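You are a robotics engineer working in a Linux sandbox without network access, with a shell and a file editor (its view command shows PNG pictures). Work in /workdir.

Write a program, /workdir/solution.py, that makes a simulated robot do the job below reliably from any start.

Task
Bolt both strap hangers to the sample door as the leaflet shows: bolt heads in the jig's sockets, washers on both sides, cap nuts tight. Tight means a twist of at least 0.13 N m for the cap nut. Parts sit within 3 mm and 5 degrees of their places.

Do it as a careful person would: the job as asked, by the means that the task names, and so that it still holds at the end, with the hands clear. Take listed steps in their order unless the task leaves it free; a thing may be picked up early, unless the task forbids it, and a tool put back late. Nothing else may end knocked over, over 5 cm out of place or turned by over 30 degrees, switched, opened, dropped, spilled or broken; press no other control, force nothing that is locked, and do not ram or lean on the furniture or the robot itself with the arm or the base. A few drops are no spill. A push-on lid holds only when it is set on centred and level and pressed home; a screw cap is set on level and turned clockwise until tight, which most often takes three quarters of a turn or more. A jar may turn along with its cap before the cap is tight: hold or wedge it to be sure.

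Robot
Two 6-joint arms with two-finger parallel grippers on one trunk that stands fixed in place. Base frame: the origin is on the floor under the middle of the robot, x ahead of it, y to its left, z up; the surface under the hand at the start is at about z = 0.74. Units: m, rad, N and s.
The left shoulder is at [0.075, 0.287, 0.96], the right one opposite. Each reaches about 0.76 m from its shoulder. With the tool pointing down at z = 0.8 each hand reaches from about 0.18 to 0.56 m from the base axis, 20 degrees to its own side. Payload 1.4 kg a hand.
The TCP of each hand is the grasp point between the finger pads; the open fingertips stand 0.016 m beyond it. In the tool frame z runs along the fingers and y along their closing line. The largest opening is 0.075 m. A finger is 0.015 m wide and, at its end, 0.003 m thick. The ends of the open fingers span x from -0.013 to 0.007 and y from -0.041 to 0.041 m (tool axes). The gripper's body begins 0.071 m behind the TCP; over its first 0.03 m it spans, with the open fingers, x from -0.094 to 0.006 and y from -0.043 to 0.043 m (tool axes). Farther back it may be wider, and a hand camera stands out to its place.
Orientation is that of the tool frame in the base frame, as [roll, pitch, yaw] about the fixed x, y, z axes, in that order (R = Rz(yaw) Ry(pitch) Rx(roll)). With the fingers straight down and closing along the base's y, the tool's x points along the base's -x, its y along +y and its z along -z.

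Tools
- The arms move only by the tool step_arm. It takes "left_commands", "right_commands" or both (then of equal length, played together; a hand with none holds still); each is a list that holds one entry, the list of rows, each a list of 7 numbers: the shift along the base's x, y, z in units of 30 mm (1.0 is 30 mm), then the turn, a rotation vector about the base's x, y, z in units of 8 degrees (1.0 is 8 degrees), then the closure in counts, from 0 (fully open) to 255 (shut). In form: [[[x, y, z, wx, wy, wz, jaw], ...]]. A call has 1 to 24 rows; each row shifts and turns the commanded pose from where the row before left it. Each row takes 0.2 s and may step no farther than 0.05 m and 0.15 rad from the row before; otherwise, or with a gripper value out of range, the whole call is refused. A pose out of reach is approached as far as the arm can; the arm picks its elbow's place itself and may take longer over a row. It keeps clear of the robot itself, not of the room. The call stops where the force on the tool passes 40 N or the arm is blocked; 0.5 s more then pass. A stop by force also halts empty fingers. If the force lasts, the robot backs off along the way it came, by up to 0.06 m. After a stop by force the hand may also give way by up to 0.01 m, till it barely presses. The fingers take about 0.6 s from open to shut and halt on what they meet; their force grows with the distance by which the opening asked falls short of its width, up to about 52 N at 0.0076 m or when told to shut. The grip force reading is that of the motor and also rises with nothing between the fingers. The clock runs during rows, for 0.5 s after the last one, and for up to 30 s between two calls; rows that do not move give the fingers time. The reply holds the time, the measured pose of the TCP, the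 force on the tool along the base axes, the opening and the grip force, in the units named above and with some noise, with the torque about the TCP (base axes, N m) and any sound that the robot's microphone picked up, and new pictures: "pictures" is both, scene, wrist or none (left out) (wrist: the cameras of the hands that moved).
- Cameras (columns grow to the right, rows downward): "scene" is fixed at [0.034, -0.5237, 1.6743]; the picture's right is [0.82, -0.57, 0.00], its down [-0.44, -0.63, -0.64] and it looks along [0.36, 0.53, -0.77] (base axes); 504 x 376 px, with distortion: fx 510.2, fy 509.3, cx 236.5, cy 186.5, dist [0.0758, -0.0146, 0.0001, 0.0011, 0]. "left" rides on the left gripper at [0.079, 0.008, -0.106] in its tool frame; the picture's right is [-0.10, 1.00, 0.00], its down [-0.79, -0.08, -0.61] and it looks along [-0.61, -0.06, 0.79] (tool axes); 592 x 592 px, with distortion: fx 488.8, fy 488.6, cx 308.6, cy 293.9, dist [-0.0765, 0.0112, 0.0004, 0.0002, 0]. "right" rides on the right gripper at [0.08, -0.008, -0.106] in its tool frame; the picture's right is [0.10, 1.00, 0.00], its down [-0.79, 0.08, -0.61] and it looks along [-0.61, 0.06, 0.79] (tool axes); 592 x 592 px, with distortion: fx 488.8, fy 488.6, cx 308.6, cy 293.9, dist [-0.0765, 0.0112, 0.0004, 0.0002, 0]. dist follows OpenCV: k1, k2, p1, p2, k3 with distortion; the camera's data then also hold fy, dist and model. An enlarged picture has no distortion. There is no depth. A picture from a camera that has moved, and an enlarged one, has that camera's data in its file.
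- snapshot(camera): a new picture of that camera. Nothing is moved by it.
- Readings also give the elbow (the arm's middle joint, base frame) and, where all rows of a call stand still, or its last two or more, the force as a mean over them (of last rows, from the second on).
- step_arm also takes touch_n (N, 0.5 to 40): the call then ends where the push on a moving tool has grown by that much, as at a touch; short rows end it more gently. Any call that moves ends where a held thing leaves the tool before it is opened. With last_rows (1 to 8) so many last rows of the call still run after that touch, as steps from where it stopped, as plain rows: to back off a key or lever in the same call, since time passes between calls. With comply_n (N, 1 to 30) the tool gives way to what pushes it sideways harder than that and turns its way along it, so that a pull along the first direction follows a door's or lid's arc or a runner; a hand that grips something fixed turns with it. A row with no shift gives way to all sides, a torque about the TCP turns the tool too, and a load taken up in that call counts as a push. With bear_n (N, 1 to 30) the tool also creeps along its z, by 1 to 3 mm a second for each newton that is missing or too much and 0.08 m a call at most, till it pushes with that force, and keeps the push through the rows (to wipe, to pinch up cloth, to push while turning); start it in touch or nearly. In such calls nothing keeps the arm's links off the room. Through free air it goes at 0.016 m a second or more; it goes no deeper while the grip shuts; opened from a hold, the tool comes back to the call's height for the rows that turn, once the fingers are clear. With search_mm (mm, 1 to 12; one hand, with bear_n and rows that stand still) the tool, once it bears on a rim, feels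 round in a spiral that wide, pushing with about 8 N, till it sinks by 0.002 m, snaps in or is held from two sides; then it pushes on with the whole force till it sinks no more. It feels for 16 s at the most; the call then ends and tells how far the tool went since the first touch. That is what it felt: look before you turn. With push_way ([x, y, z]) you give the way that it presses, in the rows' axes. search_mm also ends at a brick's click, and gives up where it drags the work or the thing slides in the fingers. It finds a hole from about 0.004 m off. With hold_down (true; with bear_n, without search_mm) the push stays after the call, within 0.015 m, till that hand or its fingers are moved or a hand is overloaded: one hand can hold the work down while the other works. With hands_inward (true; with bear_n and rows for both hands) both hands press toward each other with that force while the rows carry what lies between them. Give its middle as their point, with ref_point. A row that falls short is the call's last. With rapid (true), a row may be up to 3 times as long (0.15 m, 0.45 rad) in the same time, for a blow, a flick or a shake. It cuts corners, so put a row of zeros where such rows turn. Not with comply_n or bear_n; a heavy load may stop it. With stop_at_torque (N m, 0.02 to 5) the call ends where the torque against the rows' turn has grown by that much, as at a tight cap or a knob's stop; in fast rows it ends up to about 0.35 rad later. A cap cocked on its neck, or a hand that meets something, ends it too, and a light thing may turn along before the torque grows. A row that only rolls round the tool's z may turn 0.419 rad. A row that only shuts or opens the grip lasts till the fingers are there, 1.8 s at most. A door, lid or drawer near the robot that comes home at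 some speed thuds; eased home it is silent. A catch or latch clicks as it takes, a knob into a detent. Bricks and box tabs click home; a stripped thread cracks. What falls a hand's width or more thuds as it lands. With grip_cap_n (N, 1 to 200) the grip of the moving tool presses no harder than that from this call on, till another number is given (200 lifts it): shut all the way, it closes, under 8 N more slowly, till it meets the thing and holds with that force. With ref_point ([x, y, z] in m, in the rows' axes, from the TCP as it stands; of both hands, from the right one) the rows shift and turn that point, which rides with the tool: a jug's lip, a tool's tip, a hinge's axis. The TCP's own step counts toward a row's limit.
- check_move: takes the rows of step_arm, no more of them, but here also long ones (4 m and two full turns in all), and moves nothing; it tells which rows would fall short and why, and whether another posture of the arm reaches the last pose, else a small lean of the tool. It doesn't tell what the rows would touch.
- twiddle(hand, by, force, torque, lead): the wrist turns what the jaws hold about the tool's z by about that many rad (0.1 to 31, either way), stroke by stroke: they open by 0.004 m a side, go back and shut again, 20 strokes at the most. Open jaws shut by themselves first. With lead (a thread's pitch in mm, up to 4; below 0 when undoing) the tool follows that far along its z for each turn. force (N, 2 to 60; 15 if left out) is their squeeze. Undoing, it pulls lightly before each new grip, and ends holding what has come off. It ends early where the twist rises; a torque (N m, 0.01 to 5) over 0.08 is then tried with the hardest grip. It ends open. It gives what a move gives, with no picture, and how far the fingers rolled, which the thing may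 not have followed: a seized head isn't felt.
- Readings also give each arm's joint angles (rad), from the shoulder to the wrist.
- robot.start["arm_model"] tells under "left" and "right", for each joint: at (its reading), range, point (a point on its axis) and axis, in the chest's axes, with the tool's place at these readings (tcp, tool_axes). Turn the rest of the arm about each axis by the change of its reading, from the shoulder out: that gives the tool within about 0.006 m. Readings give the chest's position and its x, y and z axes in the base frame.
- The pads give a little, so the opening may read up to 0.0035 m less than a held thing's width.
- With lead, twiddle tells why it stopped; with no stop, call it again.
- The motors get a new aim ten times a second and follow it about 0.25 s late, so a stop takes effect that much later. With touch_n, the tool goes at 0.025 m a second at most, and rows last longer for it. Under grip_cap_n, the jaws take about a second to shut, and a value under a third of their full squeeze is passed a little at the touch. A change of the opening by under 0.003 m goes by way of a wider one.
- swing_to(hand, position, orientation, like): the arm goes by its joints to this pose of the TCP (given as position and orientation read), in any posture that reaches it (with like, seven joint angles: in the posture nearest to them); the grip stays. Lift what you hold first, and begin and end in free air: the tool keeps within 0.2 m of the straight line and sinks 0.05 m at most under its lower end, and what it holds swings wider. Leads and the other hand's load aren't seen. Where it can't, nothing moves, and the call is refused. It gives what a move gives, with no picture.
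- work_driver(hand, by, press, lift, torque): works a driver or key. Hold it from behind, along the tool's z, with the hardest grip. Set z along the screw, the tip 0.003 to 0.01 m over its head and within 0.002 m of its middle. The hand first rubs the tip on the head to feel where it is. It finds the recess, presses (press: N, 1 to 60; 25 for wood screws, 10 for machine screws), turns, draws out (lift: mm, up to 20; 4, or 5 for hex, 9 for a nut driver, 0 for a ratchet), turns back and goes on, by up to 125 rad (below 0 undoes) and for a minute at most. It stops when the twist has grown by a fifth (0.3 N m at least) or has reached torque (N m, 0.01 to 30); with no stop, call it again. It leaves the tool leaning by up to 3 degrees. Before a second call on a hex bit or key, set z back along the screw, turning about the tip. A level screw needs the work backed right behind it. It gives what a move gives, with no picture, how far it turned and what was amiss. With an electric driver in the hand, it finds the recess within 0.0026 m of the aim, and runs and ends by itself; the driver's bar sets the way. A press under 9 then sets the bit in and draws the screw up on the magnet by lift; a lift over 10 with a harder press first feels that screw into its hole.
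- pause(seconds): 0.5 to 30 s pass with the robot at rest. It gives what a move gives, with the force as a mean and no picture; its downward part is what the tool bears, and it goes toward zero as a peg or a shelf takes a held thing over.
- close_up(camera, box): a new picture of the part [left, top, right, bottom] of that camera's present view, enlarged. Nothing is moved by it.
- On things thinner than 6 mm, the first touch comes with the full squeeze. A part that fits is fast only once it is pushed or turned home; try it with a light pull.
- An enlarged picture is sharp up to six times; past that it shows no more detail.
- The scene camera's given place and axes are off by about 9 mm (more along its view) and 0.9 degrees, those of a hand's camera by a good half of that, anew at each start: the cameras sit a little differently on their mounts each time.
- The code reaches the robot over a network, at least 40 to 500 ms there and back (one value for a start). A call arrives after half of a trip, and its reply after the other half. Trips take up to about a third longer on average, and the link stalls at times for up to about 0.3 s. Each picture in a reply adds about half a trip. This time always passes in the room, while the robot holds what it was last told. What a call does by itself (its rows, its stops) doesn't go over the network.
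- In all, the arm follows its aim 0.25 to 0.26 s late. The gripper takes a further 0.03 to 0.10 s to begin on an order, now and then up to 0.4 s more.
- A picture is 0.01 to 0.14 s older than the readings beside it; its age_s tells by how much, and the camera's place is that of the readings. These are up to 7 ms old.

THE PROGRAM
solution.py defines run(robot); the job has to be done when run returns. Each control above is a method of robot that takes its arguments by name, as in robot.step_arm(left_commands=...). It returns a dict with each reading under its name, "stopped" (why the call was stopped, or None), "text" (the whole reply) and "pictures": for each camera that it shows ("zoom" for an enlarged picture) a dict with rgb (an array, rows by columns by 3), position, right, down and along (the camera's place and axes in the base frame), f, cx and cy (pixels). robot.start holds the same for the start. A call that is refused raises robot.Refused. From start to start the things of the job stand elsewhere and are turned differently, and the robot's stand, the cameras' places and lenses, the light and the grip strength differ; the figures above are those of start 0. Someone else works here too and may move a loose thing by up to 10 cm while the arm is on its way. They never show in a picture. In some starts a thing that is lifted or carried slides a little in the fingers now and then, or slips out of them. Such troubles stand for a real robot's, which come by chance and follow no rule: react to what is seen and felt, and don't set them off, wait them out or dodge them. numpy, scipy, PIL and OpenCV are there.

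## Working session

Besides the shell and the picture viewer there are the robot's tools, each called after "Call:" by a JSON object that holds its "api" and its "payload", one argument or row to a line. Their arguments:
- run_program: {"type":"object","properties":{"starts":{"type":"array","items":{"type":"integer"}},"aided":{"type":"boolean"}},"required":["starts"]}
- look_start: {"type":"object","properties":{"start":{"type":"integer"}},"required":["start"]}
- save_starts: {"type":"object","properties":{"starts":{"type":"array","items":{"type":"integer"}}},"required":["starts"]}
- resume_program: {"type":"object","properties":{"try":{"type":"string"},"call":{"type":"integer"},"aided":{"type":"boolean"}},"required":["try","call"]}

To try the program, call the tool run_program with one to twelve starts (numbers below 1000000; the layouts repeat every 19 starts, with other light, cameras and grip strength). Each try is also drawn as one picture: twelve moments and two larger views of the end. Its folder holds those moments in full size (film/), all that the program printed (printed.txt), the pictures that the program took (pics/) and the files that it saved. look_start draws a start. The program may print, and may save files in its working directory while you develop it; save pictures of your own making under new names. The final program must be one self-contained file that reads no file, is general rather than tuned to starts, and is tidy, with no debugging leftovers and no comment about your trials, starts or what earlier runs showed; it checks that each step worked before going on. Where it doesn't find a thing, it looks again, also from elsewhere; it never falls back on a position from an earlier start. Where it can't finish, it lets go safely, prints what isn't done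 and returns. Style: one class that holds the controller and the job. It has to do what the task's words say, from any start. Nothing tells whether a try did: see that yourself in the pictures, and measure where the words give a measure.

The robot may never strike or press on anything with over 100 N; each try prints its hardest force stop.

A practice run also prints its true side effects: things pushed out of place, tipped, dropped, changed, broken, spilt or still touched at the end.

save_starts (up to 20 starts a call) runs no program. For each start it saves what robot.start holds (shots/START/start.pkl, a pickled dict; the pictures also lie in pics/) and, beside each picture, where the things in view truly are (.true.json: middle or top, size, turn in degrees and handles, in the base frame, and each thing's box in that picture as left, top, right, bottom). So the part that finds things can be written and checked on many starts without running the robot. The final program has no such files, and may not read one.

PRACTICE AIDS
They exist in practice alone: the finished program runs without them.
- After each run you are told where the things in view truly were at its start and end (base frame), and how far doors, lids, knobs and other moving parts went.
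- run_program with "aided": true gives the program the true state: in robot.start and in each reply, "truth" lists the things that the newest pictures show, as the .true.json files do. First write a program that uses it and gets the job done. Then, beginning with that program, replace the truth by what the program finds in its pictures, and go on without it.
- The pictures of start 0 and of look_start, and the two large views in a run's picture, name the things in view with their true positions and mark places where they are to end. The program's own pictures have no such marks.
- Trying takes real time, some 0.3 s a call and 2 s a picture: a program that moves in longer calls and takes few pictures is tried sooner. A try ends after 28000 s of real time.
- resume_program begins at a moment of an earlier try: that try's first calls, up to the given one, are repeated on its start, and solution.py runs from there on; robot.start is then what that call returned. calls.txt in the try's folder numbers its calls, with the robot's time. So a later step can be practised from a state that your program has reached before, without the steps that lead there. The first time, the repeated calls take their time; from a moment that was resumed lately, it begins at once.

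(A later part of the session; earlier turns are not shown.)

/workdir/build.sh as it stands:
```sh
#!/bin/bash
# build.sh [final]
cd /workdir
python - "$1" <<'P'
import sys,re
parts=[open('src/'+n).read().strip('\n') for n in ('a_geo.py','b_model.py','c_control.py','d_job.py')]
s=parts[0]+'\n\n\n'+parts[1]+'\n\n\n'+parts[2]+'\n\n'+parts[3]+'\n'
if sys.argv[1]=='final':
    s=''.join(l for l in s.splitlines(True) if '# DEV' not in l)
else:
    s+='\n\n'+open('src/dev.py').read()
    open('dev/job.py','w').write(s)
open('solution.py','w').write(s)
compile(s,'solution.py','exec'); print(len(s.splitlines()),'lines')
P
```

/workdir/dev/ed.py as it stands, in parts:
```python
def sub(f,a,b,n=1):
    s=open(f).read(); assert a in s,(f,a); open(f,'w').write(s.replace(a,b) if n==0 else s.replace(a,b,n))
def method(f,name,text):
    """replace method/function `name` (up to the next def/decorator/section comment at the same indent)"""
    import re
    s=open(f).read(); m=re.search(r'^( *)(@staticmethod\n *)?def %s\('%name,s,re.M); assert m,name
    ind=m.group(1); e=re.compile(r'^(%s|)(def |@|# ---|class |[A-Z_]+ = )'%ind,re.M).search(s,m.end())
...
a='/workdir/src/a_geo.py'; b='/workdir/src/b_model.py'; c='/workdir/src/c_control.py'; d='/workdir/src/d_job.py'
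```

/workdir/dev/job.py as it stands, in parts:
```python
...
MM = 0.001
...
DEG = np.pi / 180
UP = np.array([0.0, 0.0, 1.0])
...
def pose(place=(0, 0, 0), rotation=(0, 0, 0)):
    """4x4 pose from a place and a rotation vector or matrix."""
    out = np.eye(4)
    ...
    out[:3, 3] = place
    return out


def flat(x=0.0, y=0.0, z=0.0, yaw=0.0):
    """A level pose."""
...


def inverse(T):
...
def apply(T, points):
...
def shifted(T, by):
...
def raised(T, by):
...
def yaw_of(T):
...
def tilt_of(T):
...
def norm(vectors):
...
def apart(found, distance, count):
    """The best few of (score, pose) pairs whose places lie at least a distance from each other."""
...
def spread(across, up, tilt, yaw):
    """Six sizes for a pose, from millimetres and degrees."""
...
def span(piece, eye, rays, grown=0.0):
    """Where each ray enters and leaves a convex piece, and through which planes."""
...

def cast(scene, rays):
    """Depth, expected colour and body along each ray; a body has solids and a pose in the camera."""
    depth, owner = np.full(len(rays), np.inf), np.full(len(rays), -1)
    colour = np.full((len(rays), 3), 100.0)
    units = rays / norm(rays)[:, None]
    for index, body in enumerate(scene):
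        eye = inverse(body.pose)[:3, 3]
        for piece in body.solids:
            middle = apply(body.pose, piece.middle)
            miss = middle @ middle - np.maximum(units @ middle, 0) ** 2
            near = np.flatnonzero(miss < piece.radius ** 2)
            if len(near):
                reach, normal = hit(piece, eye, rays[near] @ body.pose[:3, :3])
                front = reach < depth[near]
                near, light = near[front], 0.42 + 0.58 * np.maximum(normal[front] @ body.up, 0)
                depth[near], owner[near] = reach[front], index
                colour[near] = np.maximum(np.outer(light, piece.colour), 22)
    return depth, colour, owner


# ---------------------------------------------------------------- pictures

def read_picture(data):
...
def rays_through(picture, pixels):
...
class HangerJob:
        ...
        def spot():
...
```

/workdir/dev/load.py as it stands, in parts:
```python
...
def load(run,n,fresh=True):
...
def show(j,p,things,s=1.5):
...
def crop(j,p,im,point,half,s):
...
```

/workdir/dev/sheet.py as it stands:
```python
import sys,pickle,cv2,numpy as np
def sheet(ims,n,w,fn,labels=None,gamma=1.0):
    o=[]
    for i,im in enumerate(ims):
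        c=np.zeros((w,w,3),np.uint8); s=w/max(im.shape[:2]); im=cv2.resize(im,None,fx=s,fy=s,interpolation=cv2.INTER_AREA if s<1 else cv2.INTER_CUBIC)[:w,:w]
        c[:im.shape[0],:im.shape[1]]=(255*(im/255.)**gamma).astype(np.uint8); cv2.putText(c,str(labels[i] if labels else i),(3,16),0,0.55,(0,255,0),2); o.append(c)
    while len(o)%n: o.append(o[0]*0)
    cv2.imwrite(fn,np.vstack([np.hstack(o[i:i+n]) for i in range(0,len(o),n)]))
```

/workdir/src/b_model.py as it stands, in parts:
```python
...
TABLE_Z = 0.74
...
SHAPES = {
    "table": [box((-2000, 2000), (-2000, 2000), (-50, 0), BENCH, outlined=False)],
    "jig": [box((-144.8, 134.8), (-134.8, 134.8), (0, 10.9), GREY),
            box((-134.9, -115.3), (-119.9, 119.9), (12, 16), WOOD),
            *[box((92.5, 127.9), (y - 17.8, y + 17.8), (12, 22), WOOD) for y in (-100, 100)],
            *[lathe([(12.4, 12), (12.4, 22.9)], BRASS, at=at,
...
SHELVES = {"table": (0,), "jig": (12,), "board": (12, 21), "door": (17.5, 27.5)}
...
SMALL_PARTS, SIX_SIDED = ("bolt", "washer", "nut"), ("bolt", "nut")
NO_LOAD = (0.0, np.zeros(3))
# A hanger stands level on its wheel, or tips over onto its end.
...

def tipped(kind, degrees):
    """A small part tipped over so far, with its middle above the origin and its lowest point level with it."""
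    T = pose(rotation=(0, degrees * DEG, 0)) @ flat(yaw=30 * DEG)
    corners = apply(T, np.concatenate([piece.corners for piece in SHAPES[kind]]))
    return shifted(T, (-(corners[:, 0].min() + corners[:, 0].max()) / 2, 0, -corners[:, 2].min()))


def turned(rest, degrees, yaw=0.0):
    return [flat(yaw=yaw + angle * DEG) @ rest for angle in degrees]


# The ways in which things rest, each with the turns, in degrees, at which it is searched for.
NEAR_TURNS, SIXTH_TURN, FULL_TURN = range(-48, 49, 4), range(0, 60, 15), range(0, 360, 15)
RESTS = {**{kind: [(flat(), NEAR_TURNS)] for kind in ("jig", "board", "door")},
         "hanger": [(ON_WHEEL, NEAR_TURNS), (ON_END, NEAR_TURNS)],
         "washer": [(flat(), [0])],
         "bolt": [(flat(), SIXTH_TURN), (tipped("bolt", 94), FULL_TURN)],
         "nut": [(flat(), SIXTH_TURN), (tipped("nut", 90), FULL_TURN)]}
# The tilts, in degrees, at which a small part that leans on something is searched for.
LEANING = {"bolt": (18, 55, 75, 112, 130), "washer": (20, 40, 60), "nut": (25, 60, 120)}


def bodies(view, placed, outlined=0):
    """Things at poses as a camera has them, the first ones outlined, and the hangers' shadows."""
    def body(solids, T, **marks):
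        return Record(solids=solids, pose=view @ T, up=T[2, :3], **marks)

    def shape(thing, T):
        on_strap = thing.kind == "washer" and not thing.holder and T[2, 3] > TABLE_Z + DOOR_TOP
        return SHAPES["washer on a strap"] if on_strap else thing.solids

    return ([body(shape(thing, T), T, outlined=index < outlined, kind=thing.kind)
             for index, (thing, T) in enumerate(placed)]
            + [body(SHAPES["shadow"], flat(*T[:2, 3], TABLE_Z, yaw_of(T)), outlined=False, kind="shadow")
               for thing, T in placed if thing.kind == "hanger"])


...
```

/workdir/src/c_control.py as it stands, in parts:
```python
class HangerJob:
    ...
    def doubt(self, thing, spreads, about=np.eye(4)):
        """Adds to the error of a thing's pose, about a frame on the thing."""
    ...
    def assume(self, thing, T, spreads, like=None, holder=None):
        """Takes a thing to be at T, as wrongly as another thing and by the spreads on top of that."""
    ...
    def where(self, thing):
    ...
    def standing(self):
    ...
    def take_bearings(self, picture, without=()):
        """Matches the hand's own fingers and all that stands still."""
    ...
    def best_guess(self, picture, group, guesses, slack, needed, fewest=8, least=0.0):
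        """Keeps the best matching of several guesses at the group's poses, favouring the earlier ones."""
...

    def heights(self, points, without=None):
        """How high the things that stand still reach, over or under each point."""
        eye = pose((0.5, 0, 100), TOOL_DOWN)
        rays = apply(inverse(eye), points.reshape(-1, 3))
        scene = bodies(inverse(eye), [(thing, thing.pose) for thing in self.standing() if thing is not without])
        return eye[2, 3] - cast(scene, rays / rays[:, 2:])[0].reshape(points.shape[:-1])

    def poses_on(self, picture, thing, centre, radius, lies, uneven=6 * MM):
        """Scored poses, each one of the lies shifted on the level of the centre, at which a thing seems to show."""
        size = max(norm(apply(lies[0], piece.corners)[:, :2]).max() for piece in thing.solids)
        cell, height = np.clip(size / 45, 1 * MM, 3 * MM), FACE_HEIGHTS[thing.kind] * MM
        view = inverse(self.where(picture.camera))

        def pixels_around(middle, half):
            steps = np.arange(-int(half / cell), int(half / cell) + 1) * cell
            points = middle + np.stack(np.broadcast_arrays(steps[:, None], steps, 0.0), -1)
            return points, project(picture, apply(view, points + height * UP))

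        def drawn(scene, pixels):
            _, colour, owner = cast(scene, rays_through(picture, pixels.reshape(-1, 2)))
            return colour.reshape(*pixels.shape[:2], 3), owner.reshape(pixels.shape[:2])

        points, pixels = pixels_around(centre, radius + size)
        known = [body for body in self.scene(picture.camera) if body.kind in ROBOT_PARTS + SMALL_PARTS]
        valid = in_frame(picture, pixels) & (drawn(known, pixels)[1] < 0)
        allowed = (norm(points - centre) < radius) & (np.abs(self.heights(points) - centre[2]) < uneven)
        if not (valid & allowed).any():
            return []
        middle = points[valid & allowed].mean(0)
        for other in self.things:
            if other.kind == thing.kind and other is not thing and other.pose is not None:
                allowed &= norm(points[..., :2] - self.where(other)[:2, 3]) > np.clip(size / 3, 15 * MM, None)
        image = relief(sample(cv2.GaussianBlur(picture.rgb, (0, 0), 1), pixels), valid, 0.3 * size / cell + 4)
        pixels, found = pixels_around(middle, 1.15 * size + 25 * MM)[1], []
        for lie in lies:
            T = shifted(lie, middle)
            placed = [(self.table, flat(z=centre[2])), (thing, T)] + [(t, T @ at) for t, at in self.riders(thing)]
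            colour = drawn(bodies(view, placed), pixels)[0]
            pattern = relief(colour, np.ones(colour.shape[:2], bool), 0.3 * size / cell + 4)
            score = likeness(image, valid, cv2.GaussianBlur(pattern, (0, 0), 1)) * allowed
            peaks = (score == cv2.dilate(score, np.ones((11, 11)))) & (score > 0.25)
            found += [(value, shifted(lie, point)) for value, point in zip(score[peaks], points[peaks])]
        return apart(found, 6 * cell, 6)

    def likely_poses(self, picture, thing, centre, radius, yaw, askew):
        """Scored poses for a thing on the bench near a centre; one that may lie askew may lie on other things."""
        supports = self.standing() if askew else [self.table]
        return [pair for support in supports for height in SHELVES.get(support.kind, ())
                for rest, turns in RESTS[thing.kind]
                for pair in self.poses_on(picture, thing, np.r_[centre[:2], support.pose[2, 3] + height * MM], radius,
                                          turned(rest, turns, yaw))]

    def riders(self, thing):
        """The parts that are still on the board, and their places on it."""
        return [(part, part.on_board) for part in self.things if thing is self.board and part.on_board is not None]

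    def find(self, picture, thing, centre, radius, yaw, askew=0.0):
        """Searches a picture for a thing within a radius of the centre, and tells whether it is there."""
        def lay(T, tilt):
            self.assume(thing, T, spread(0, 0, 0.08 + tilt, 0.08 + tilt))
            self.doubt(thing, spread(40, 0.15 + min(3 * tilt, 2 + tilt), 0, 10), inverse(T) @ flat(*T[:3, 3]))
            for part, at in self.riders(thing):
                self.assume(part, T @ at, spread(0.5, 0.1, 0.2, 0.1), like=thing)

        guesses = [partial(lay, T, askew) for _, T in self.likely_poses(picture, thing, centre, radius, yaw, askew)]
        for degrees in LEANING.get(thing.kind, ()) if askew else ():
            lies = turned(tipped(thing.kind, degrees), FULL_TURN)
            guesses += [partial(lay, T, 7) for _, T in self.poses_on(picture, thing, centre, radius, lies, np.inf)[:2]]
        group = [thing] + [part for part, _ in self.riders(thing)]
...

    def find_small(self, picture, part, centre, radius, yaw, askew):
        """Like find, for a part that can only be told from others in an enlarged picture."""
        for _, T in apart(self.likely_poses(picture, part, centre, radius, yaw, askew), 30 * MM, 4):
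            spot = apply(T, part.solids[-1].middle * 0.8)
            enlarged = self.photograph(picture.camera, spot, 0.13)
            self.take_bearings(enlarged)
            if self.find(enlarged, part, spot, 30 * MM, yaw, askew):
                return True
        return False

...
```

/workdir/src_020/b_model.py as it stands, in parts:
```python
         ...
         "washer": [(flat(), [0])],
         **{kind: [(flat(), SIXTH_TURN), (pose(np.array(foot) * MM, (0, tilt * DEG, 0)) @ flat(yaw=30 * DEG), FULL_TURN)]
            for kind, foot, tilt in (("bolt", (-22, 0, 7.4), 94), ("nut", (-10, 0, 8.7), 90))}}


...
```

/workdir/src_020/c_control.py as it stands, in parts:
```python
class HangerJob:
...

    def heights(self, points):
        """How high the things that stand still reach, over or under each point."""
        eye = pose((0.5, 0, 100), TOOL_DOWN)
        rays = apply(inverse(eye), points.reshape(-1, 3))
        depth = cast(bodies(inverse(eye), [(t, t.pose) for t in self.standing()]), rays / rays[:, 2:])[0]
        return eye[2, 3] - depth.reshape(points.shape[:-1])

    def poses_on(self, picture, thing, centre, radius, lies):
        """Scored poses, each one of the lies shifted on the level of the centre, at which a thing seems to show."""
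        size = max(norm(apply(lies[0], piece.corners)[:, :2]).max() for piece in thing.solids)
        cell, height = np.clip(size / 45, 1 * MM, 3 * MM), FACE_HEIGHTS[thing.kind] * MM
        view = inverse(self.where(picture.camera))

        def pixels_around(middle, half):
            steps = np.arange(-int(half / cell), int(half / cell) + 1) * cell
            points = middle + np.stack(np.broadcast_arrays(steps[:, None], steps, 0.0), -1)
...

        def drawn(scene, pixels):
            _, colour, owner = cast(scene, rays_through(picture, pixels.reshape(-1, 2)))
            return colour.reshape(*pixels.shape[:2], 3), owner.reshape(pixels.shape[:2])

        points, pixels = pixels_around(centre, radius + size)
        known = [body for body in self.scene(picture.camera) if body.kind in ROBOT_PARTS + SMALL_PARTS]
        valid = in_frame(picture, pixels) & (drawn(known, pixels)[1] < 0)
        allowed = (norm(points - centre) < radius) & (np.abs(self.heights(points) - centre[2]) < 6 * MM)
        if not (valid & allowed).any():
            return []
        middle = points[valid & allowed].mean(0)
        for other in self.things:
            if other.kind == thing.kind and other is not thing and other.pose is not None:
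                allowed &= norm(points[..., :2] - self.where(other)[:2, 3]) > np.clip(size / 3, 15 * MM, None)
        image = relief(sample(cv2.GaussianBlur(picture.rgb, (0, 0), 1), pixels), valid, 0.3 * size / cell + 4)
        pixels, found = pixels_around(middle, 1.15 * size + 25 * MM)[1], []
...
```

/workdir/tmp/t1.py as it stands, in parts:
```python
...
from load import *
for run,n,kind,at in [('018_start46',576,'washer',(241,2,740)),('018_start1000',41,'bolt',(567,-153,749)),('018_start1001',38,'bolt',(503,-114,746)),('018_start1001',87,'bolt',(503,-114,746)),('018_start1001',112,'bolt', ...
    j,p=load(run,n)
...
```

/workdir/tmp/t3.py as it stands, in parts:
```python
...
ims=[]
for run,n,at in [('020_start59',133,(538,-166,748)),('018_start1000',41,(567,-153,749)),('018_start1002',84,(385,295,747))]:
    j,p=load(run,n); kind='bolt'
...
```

View /workdir/tmp/a.png

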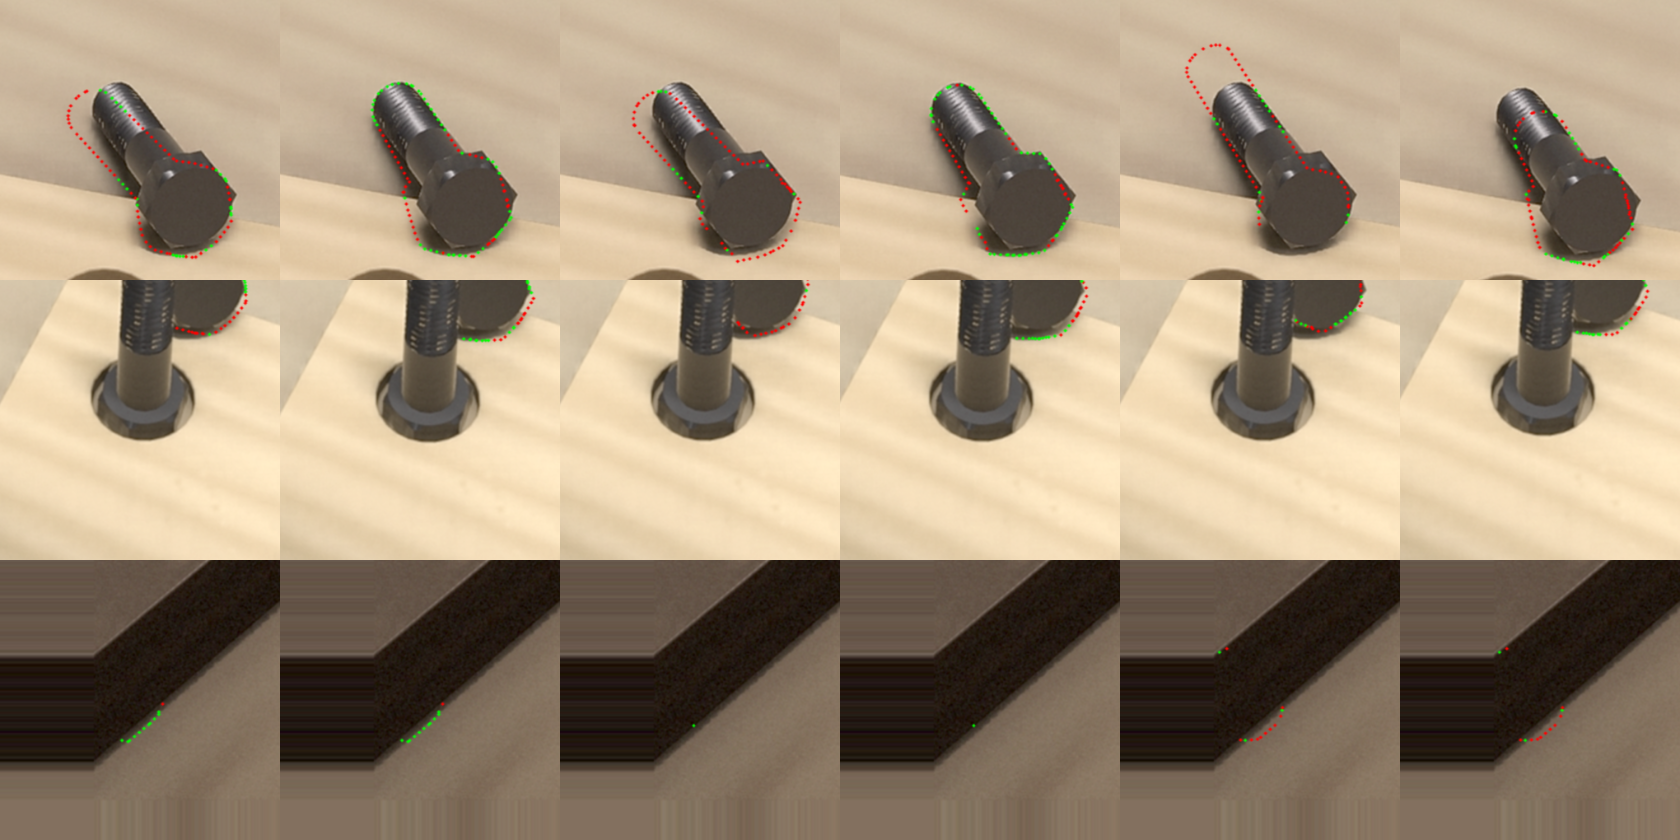

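```bash
cd /workdir; cp src_020/{a_geo,b_model,c_control,d_job}.py src/; cat > tmp/e1.py <<'P'
import sys; sys.path.insert(0,'dev')
from ed import *
sub(a,'''                colour[near] = np.maximum(np.outer(light, piece.colour), 22)
    return depth, colour, owner
''','''                colour[near] = np.maximum(np.outer(light, piece.colour), 22)
    for body in scene:
        if body.shady:
            colour[shaded(body, rays * np.minimum(depth, 1e3)[:, None])] = 24
    return depth, colour, owner
''')
sub(a,'''def cast(scene, rays):''','''def shaded(body, points):
    """Which points lie close under a body."""
    rays = apply(inverse(body.pose), points) - body.up
    spans = [span(piece, body.up, rays, MM)[:2] for piece in body.solids]
    return np.any([(enter < np.minimum(leave, 1)) & (leave > 1 - 20 * MM) for enter, leave in spans], 0)


def cast(scene, rays):''')
sub(b,'''# The ways in which things rest, each with the turns, in degrees, at which it is searched for.
''','''

def tipped(kind, degrees):
    """A small part tipped over so far, with its centre above the origin and its lowest point level with it."""
    T = pose(rotation=(0, degrees * DEG, 0)) @ flat(z=-CENTRES[kind], yaw=30 * DEG)
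    return raised(T, -min(apply(T, piece.corners)[:, 2].min() for piece in SHAPES[kind]))


def is_askew(thing, T):
    return thing.kind in SMALL_PARTS and tilt_of(T) > 12 * DEG


# The ways in which things rest, each with the turns, in degrees, at which it is searched for.
''')
sub(b,'''NO_LOAD = ''','''CENTRES = {"bolt": 18 * MM, "washer": 1.25 * MM, "nut": 9.5 * MM}
NO_LOAD = ''')
sub(b,'''         **{kind: [(flat(), SIXTH_TURN), (pose(np.array(foot) * MM, (0, tilt * DEG, 0)) @ flat(yaw=30 * DEG), FULL_TURN)]
            for kind, foot, tilt in (("bolt", (-22, 0, 7.4), 94), ("nut", (-10, 0, 8.7), 90))}}
''','''         "bolt": [(flat(), SIXTH_TURN), (tipped("bolt", 94), FULL_TURN)],
         "nut": [(flat(), SIXTH_TURN), (tipped("nut", 90), FULL_TURN)]}
# A small part may also lean on something.
LEANS = {kind: [(tipped(kind, degrees), FULL_TURN) for degrees in tilts]
         for kind, tilts in (("bolt", (18, 55, 68, 81, 105, 116, 130)), ("washer", (18, 36, 54)), ("nut", (25, 60, 120)))}
''')
sub(b,'''    def body(solids, T, **marks):
        return Record(solids=solids, pose=view @ T, up=T[2, :3], **marks)
''','''    def body(solids, T, kind, outlined=False, shady=False):
        return Record(solids=solids, pose=view @ T, up=T[2, :3], kind=kind, outlined=outlined, shady=shady)
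''')
sub(b,'body(shape(thing, T), T, outlined=index < outlined, kind=thing.kind)','body(shape(thing, T), T, thing.kind, index < outlined, is_askew(thing, T))')
sub(b,'yaw_of(T)), outlined=False, kind="shadow")','yaw_of(T)), "shadow")')
sub(c,'''    def heights(self, points):
        """How high the things that stand still reach, over or under each point."""''','''    def heights(self, points, without=None):
        """How high the things that stand still reach, over or under each point."""''')
sub(c,'''        depth = cast(bodies(inverse(eye), [(t, t.pose) for t in self.standing()]), rays / rays[:, 2:])[0]
        return eye[2, 3] - depth.reshape(points.shape[:-1])''','''        scene = bodies(inverse(eye), [(thing, thing.pose) for thing in self.standing() if thing is not without])
        return eye[2, 3] - cast(scene, rays / rays[:, 2:])[0].reshape(points.shape[:-1])''')
sub(c,'def poses_on(self, picture, thing, centre, radius, lies):','def poses_on(self, picture, thing, centre, radius, lies, uneven=6 * MM):')
sub(c,'(np.abs(self.heights(points) - centre[2]) < 6 * MM)','(np.abs(self.heights(points) - centre[2]) < uneven)')
sub(c,'        return apart(found, 6 * cell, 6)\n','        return sorted(found, key=lambda pair: -pair[0])\n')
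sub(c,'''        size = max(norm(apply(lies[0], piece.corners)[:, :2]).max() for piece in thing.solids)''','''        size = max(norm(apply(lie, piece.corners)[:, :2]).max() for piece in thing.solids for lie in lies)''')
method(c,'likely_poses','''
    def likely_poses(self, picture, thing, centre, radius, yaw, askew):
        """Scored poses for a thing on the bench near a centre; one that may lie askew may lie on other things."""
        found = []
        for support in self.standing() if askew else [self.table]:
            for height in SHELVES.get(support.kind, ()):
                level = np.r_[centre[:2], support.pose[2, 3] + height * MM]
                for rest, turns in RESTS[thing.kind]:
                    lies = [flat(yaw=yaw + angle * DEG) @ rest for angle in turns]
                    found += apart(self.poses_on(picture, thing, level, radius, lies), 18 * MM, 6)
        return found

    def settled(self, camera, part, score, T):
        """Shifts a small part's pose along the line of sight onto what bears it; where it would topple, it scores less."""
        centre = apply(T, CENTRES[part.kind] * UP)
        corners = apply(T, np.concatenate([piece.edges[::2, 0] for piece in part.solids]))
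        sight = centre - self.where(camera)[:3, 3]
        shifts = np.outer(TABLE_Z - corners[:, 2].min() + np.arange(52) * MM, sight / sight[2])
        points = corners + shifts[:, None]
        gaps = points[..., 2] - self.heights(points)
        beyond = (corners - centre)[:, :2] @ (T[:2, 2] + 1e-6) > 0
        misfit = np.maximum(np.abs(gaps[:, beyond].min(1)), np.abs(gaps[:, ~beyond].min(1)))
        return score - misfit.min() / (30 * MM), shifted(T, shifts[misfit.argmin()])
''')
method(c,'find_small','''
    def find_small(self, picture, part, spot):
        """Searches an enlarged picture for a small part that lies in any way near a spot."""
        def lay(T):
            tilt = 4 if is_askew(part, T) else 2
            self.assume(part, T, spread(0, 0, 0, 10))
            self.doubt(part, spread(40, 0.3 * tilt, tilt, 10), inverse(T) @ pose(apply(T, CENTRES[part.kind] * UP)))

        lies = [flat(yaw=angle * DEG) @ rest for rest, turns in RESTS[part.kind] + LEANS[part.kind] for angle in turns]
        found = [self.settled(picture.camera, part, *pair)
                 for pair in self.poses_on(picture, part, spot, 30 * MM, lies, np.inf)[:50]]
        self.found = sorted(found, key=lambda pair: -pair[0])[:10]  # DEV
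        guesses = [partial(lay, T) for _, T in sorted(found, key=lambda pair: -pair[0])[:10]]
        return self.best_guess(picture, [part], guesses, slack=8, needed=0.52, fewest=35, least=5) > 0
''')
P
python tmp/e1.py; ./build.sh
cat > tmp/t2.py <<'P'
import sys; sys.path.insert(0,'dev')
from load import *
from multiprocessing import Pool
def one(a):
    run,n,kind=a
    j,p=load(run,n)
    c=[t for t in j.things if t.kind==kind and t.pose is None]
    if not c or p.focal[0]<1000: return None
    part=c[0]
    j.take_bearings(p)
    cam=j.where(p.camera); ray=cam[:3,:3]@rays_through(p,np.array([p.size/2]))[0]
    at=cam[:3,3]+ray*(0.752-cam[2,3])/ray[2]; at[2]=.746
    res=[]
    m=j.match
    def match(pic,g,*a):
        pic.weights=np.zeros(1); t0=tilt_of(part.pose)/DEG; z0=part.pose[2,3]
        s=m(pic,g,*a); 
        if s>3: res.append('%.0f/%d/%.2f t%.0f>%.0f dz%.0f'%(s,len(pic.weights),pic.weights.mean(),t0,tilt_of(part.pose)/DEG,(part.pose[2,3]-z0)/MM))
        return s
    j.match=match
    t=time.time()
    ok=j.find_small(p,part,at)
    if ok: cv2.imwrite('tmp/f/%s_%d.png'%(run,n),cv2.resize(crop(j,p,show(j,p,[part],1.5),apply(part.pose,CENTRES[kind]*UP),190,1.5),(260,260)))
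    return run,n,kind,ok,'%.0fs'%(time.time()-t),'%.2f'%j.found[0][0] if j.found else '-',None if part.pose is None else (apply(part.pose,(0,0,{'bolt':.022,'washer':.00125,'nut':.01}[kind]))/MM,round(tilt_of(part.pose)/DEG)),res[:4]
jobs=[('020_start59',n,'bolt') for n in range(133,200) if os.path.exists('runs/020_start59/ov/%04d.pkl'%n)]
jobs+=[('018_start46',576,'washer'),('018_start1000',41,'bolt'),('018_start1001',38,'bolt'),('018_start1001',87,'bolt'),('018_start1001',112,'bolt'),('018_start1002',60,'bolt'),('018_start1002',84,'bolt'),('018_start1002',103,'bolt'),('018_start1002',142,'bolt'),('018_start51',620,'nut')]
os.system('rm -rf tmp/f; mkdir tmp/f')
with Pool(2) as P:
    for r in P.imap(one,jobs):
        if r and (r[3] or r[7]): print(*r,flush=True)
        elif r: print(r[1],r[5],end='; ')
fs=sorted(glob.glob('tmp/f/*.png')); ims=[cv2.putText(cv2.imread(f),f[15:-4],(4,16),0,.5,(0,0,255),1) for f in fs]
ims+=[ims[0]*0]*(-len(ims)%6)
cv2.imwrite('tmp/a.png',np.vstack([np.hstack(ims[k:k+6]) for k in range(0,len(ims),6)]))
P
time python tmp/t2.py
```

```text
1962 lines
020_start59 133 bolt True 20s 0.53 (array([ 533.89, -169.41,  750.64]), 113) ['4/40/0.63 t105>110 dz2', '14/38/0.90 t105>113 dz3', '16/42/0.90 t116>114 dz-1', '16/42/0.90 t116>114 dz-1']
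020_start59 134 bolt True 19s 0.52 (array([ 534.78, -169.06,  749.55]), 113) ['15/39/0.90 t105>113 dz3', '16/42/0.90 t105>113 dz2', '16/42/0.90 t116>114 dz-1', '16/43/0.90 t116>114 dz-1']
135 0.30; 136 0.43; 020_start59 139 bolt True 25s 0.59 (array([ 534.77, -168.77,  749.65]), 113) ['4/59/0.59 t18>26 dz0', '6/62/0.62 t18>26 dz0', '6/60/0.63 t18>26 dz1', '16/44/0.88 t105>113 dz3']
020_start59 140 bolt True 24s 0.59 (array([ 534.84, -168.68,  749.58]), 113) ['5/60/0.60 t18>26 dz0', '15/42/0.88 t105>113 dz3', '6/59/0.62 t18>26 dz1']
141 0.35; 142 0.31; 020_start59 145 bolt True 26s 0.53 (array([ 531.93, -169.8 ,  753.24]), 114) ['18/46/0.90 t116>114 dz-1', '17/44/0.90 t105>113 dz3', '17/46/0.90 t105>113 dz3', '18/46/0.90 t116>114 dz-1']
020_start59 146 bolt True 26s 0.53 (array([ 534.05, -169.41,  750.48]), 113) ['17/44/0.90 t105>113 dz3', '17/45/0.90 t116>114 dz-1', '18/47/0.90 t105>113 dz3', '18/46/0.90 t116>114 dz-1']
147 0.24; 148 0.24; 020_start59 151 bolt True 27s 0.59 (array([ 533.04, -169.5 ,  752.18]), 113) ['13/35/0.90 t94>112 dz7', '5/48/0.63 t94>108 dz5', '19/49/0.90 t105>113 dz2', '17/46/0.88 t116>114 dz-1']
152 0.33; 153 0.36; 020_start59 154 bolt True 30s 0.59 (array([ 532.05, -169.48,  753.03]), 113) ['16/42/0.90 t116>113 dz-1', '16/43/0.90 t105>113 dz2']
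020_start59 157 bolt True 28s 0.75 (array([ 532.01, -169.45,  753.01]), 114) ['5/64/0.60 t18>15 dz-0', '4/65/0.58 t18>15 dz-1', '3/62/0.58 t18>15 dz-5', '4/65/0.57 t18>16 dz-3']
020_start59 158 bolt True 28s 0.75 (array([ 532.16, -169.4 ,  752.85]), 113) ['4/67/0.59 t18>15 dz-4', '4/66/0.58 t18>15 dz-4', '6/65/0.61 t18>16 dz-4', '4/62/0.58 t18>14 dz-3']
159 0.26; 160 0.24; 020_start59 163 bolt True 35s 0.65 (array([ 534.47, -168.41,  750.3 ]), 113) ['5/57/0.60 t18>23 dz-2', '9/60/0.67 t18>24 dz-2', '8/60/0.65 t18>24 dz-3', '9/58/0.67 t18>24 dz-2']
020_start59 164 bolt True 32s 0.65 (array([ 535.4 , -167.81,  749.24]), 112) ['4/56/0.59 t18>24 dz-2', '5/58/0.61 t18>26 dz0', '6/59/0.63 t18>23 dz-3', '12/38/0.84 t105>112 dz2']
165 -; 166 0.40; 020_start59 169 bolt True 29s 0.56 (array([ 531.96, -169.47,  753.25]), 114) ['20/51/0.90 t116>114 dz-0', '20/52/0.90 t105>113 dz3', '20/51/0.90 t116>114 dz-0', '19/50/0.90 t105>113 dz3']
020_start59 170 bolt True 25s 0.32 (array([708.08, -48.99, 746.11]), 91) ['11/38/0.81 t94>91 dz-1', '8/38/0.73 t105>102 dz-1']
020_start59 171 bolt True 23s 0.56 (array([ 532.15, -169.28,  753.23]), 114) ['19/49/0.91 t116>114 dz-0', '19/50/0.90 t105>113 dz3', '18/48/0.90 t105>113 dz2', '19/49/0.91 t116>114 dz-0']
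020_start59 172 bolt False 23s 0.30 None ['4/47/0.59 t81>84 dz-0']
020_start59 175 bolt True 24s 0.59 (array([ 533.67, -168.98,  751.98]), 113) ['3/45/0.60 t94>106 dz4', '4/43/0.62 t94>106 dz4', '16/45/0.87 t105>113 dz2', '18/47/0.90 t116>113 dz-1']
020_start59 176 bolt True 20s 0.26 (array([ 404.5 , -383.09,  753.93]), 72) ['4/55/0.59 t94>97 dz1', '6/60/0.62 t81>83 dz1', '7/77/0.62 t55>72 dz1']
020_start59 177 bolt True 20s 0.03 (array([ 406.02, -381.03,  752.77]), 78) ['8/74/0.63 t68>78 dz2', '8/83/0.62 t55>65 dz-1']
020_start59 189 bolt True 20s 0.41 (array([ 412.29, -451.89,  750.32]), 82) ['6/54/0.63 t94>94 dz1', '6/54/0.62 t94>100 dz2', '7/53/0.65 t94>91 dz-1', '9/57/0.67 t81>82 dz0']
020_start59 190 bolt False 20s 0.40 None ['5/42/0.63 t81>84 dz0']
020_start59 191 bolt True 20s 0.40 (array([ 411.39, -382.34,  745.98]), 93) ['8/56/0.66 t94>94 dz1', '5/50/0.62 t94>92 dz-1', '8/53/0.66 t94>99 dz2', '9/52/0.69 t94>93 dz-0']
020_start59 192 bolt True 21s 0.41 (array([ 412.32, -451.68,  750.5 ]), 82) ['6/55/0.63 t94>92 dz0', '4/55/0.59 t94>101 dz1', '5/53/0.61 t94>95 dz-0', '7/56/0.64 t94>91 dz1']
020_start59 195 bolt True 22s 0.41 (array([ 414.42, -452.77,  746.29]), 90) ['6/57/0.63 t94>90 dz-1', '3/58/0.58 t94>91 dz-1', '4/37/0.64 t94>90 dz-1']
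018_start46 576 washer True 4s 0.82 (array([241.02,   1.91, 741.26]), 0) ['38/105/0.88 t0>0 dz0', '37/100/0.89 t18>4 dz-0', '37/99/0.89 t18>4 dz-0']
018_start1000 41 bolt True 24s 0.61 (array([ 603.65, -143.93,  752.87]), 115) ['15/41/0.89 t116>115 dz-1', '8/70/0.63 t105>118 dz2', '15/39/0.89 t105>114 dz2', '6/49/0.64 t18>28 dz1']
018_start1001 38 bolt True 24s 0.80 (array([ 499.65, -115.69,  746.22]), 93) ['19/51/0.89 t94>93 dz-0', '19/49/0.90 t94>92 dz-0', '19/51/0.88 t94>93 dz-0']
018_start1001 87 bolt True 23s 0.77 (array([ 499.3 , -113.49,  746.16]), 93) ['21/56/0.89 t94>93 dz-0', '21/57/0.89 t94>93 dz-0', '18/60/0.82 t81>86 dz1']
018_start1001 112 bolt True 19s 0.85 (array([346.92,  24.4 , 762.1 ]), 0) ['33/97/0.86 t0>0 dz0', '32/94/0.86 t0>0 dz0', '32/96/0.85 t0>0 dz0', '29/87/0.85 t0>0 dz0']
018_start1002 60 bolt True 21s 0.77 (array([517.43,  80.11, 757.  ]), 94) ['18/48/0.90 t94>94 dz0', '11/80/0.66 t18>7 dz-6', '7/96/0.59 t0>6 dz0', '10/92/0.62 t0>6 dz-0']
84 0.45; 018_start1002 103 bolt True 21s 0.77 (array([286.18, 241.12, 746.05]), 95) ['20/56/0.87 t94>95 dz0', '4/47/0.61 t94>94 dz-1', '17/52/0.85 t94>98 dz2', '20/57/0.87 t94>94 dz0']
018_start1002 142 bolt True 22s 0.79 (array([332.3 ,  31.55, 745.88]), 94) ['19/48/0.91 t94>94 dz-0', '6/75/0.61 t18>18 dz-1', '6/75/0.60 t18>27 dz-1']
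018_start51 620 nut True 6s 0.81 (array([ 306.24, -250.23,  763.73]), 17) ['7/73/0.62 t0>3 dz0', '6/72/0.61 t0>3 dz0', '8/70/0.64 t0>3 dz0', '10/71/0.66 t0>1 dz-0']
real	9m3.916s
user	16m9.943s
sys	1m41.887s
```

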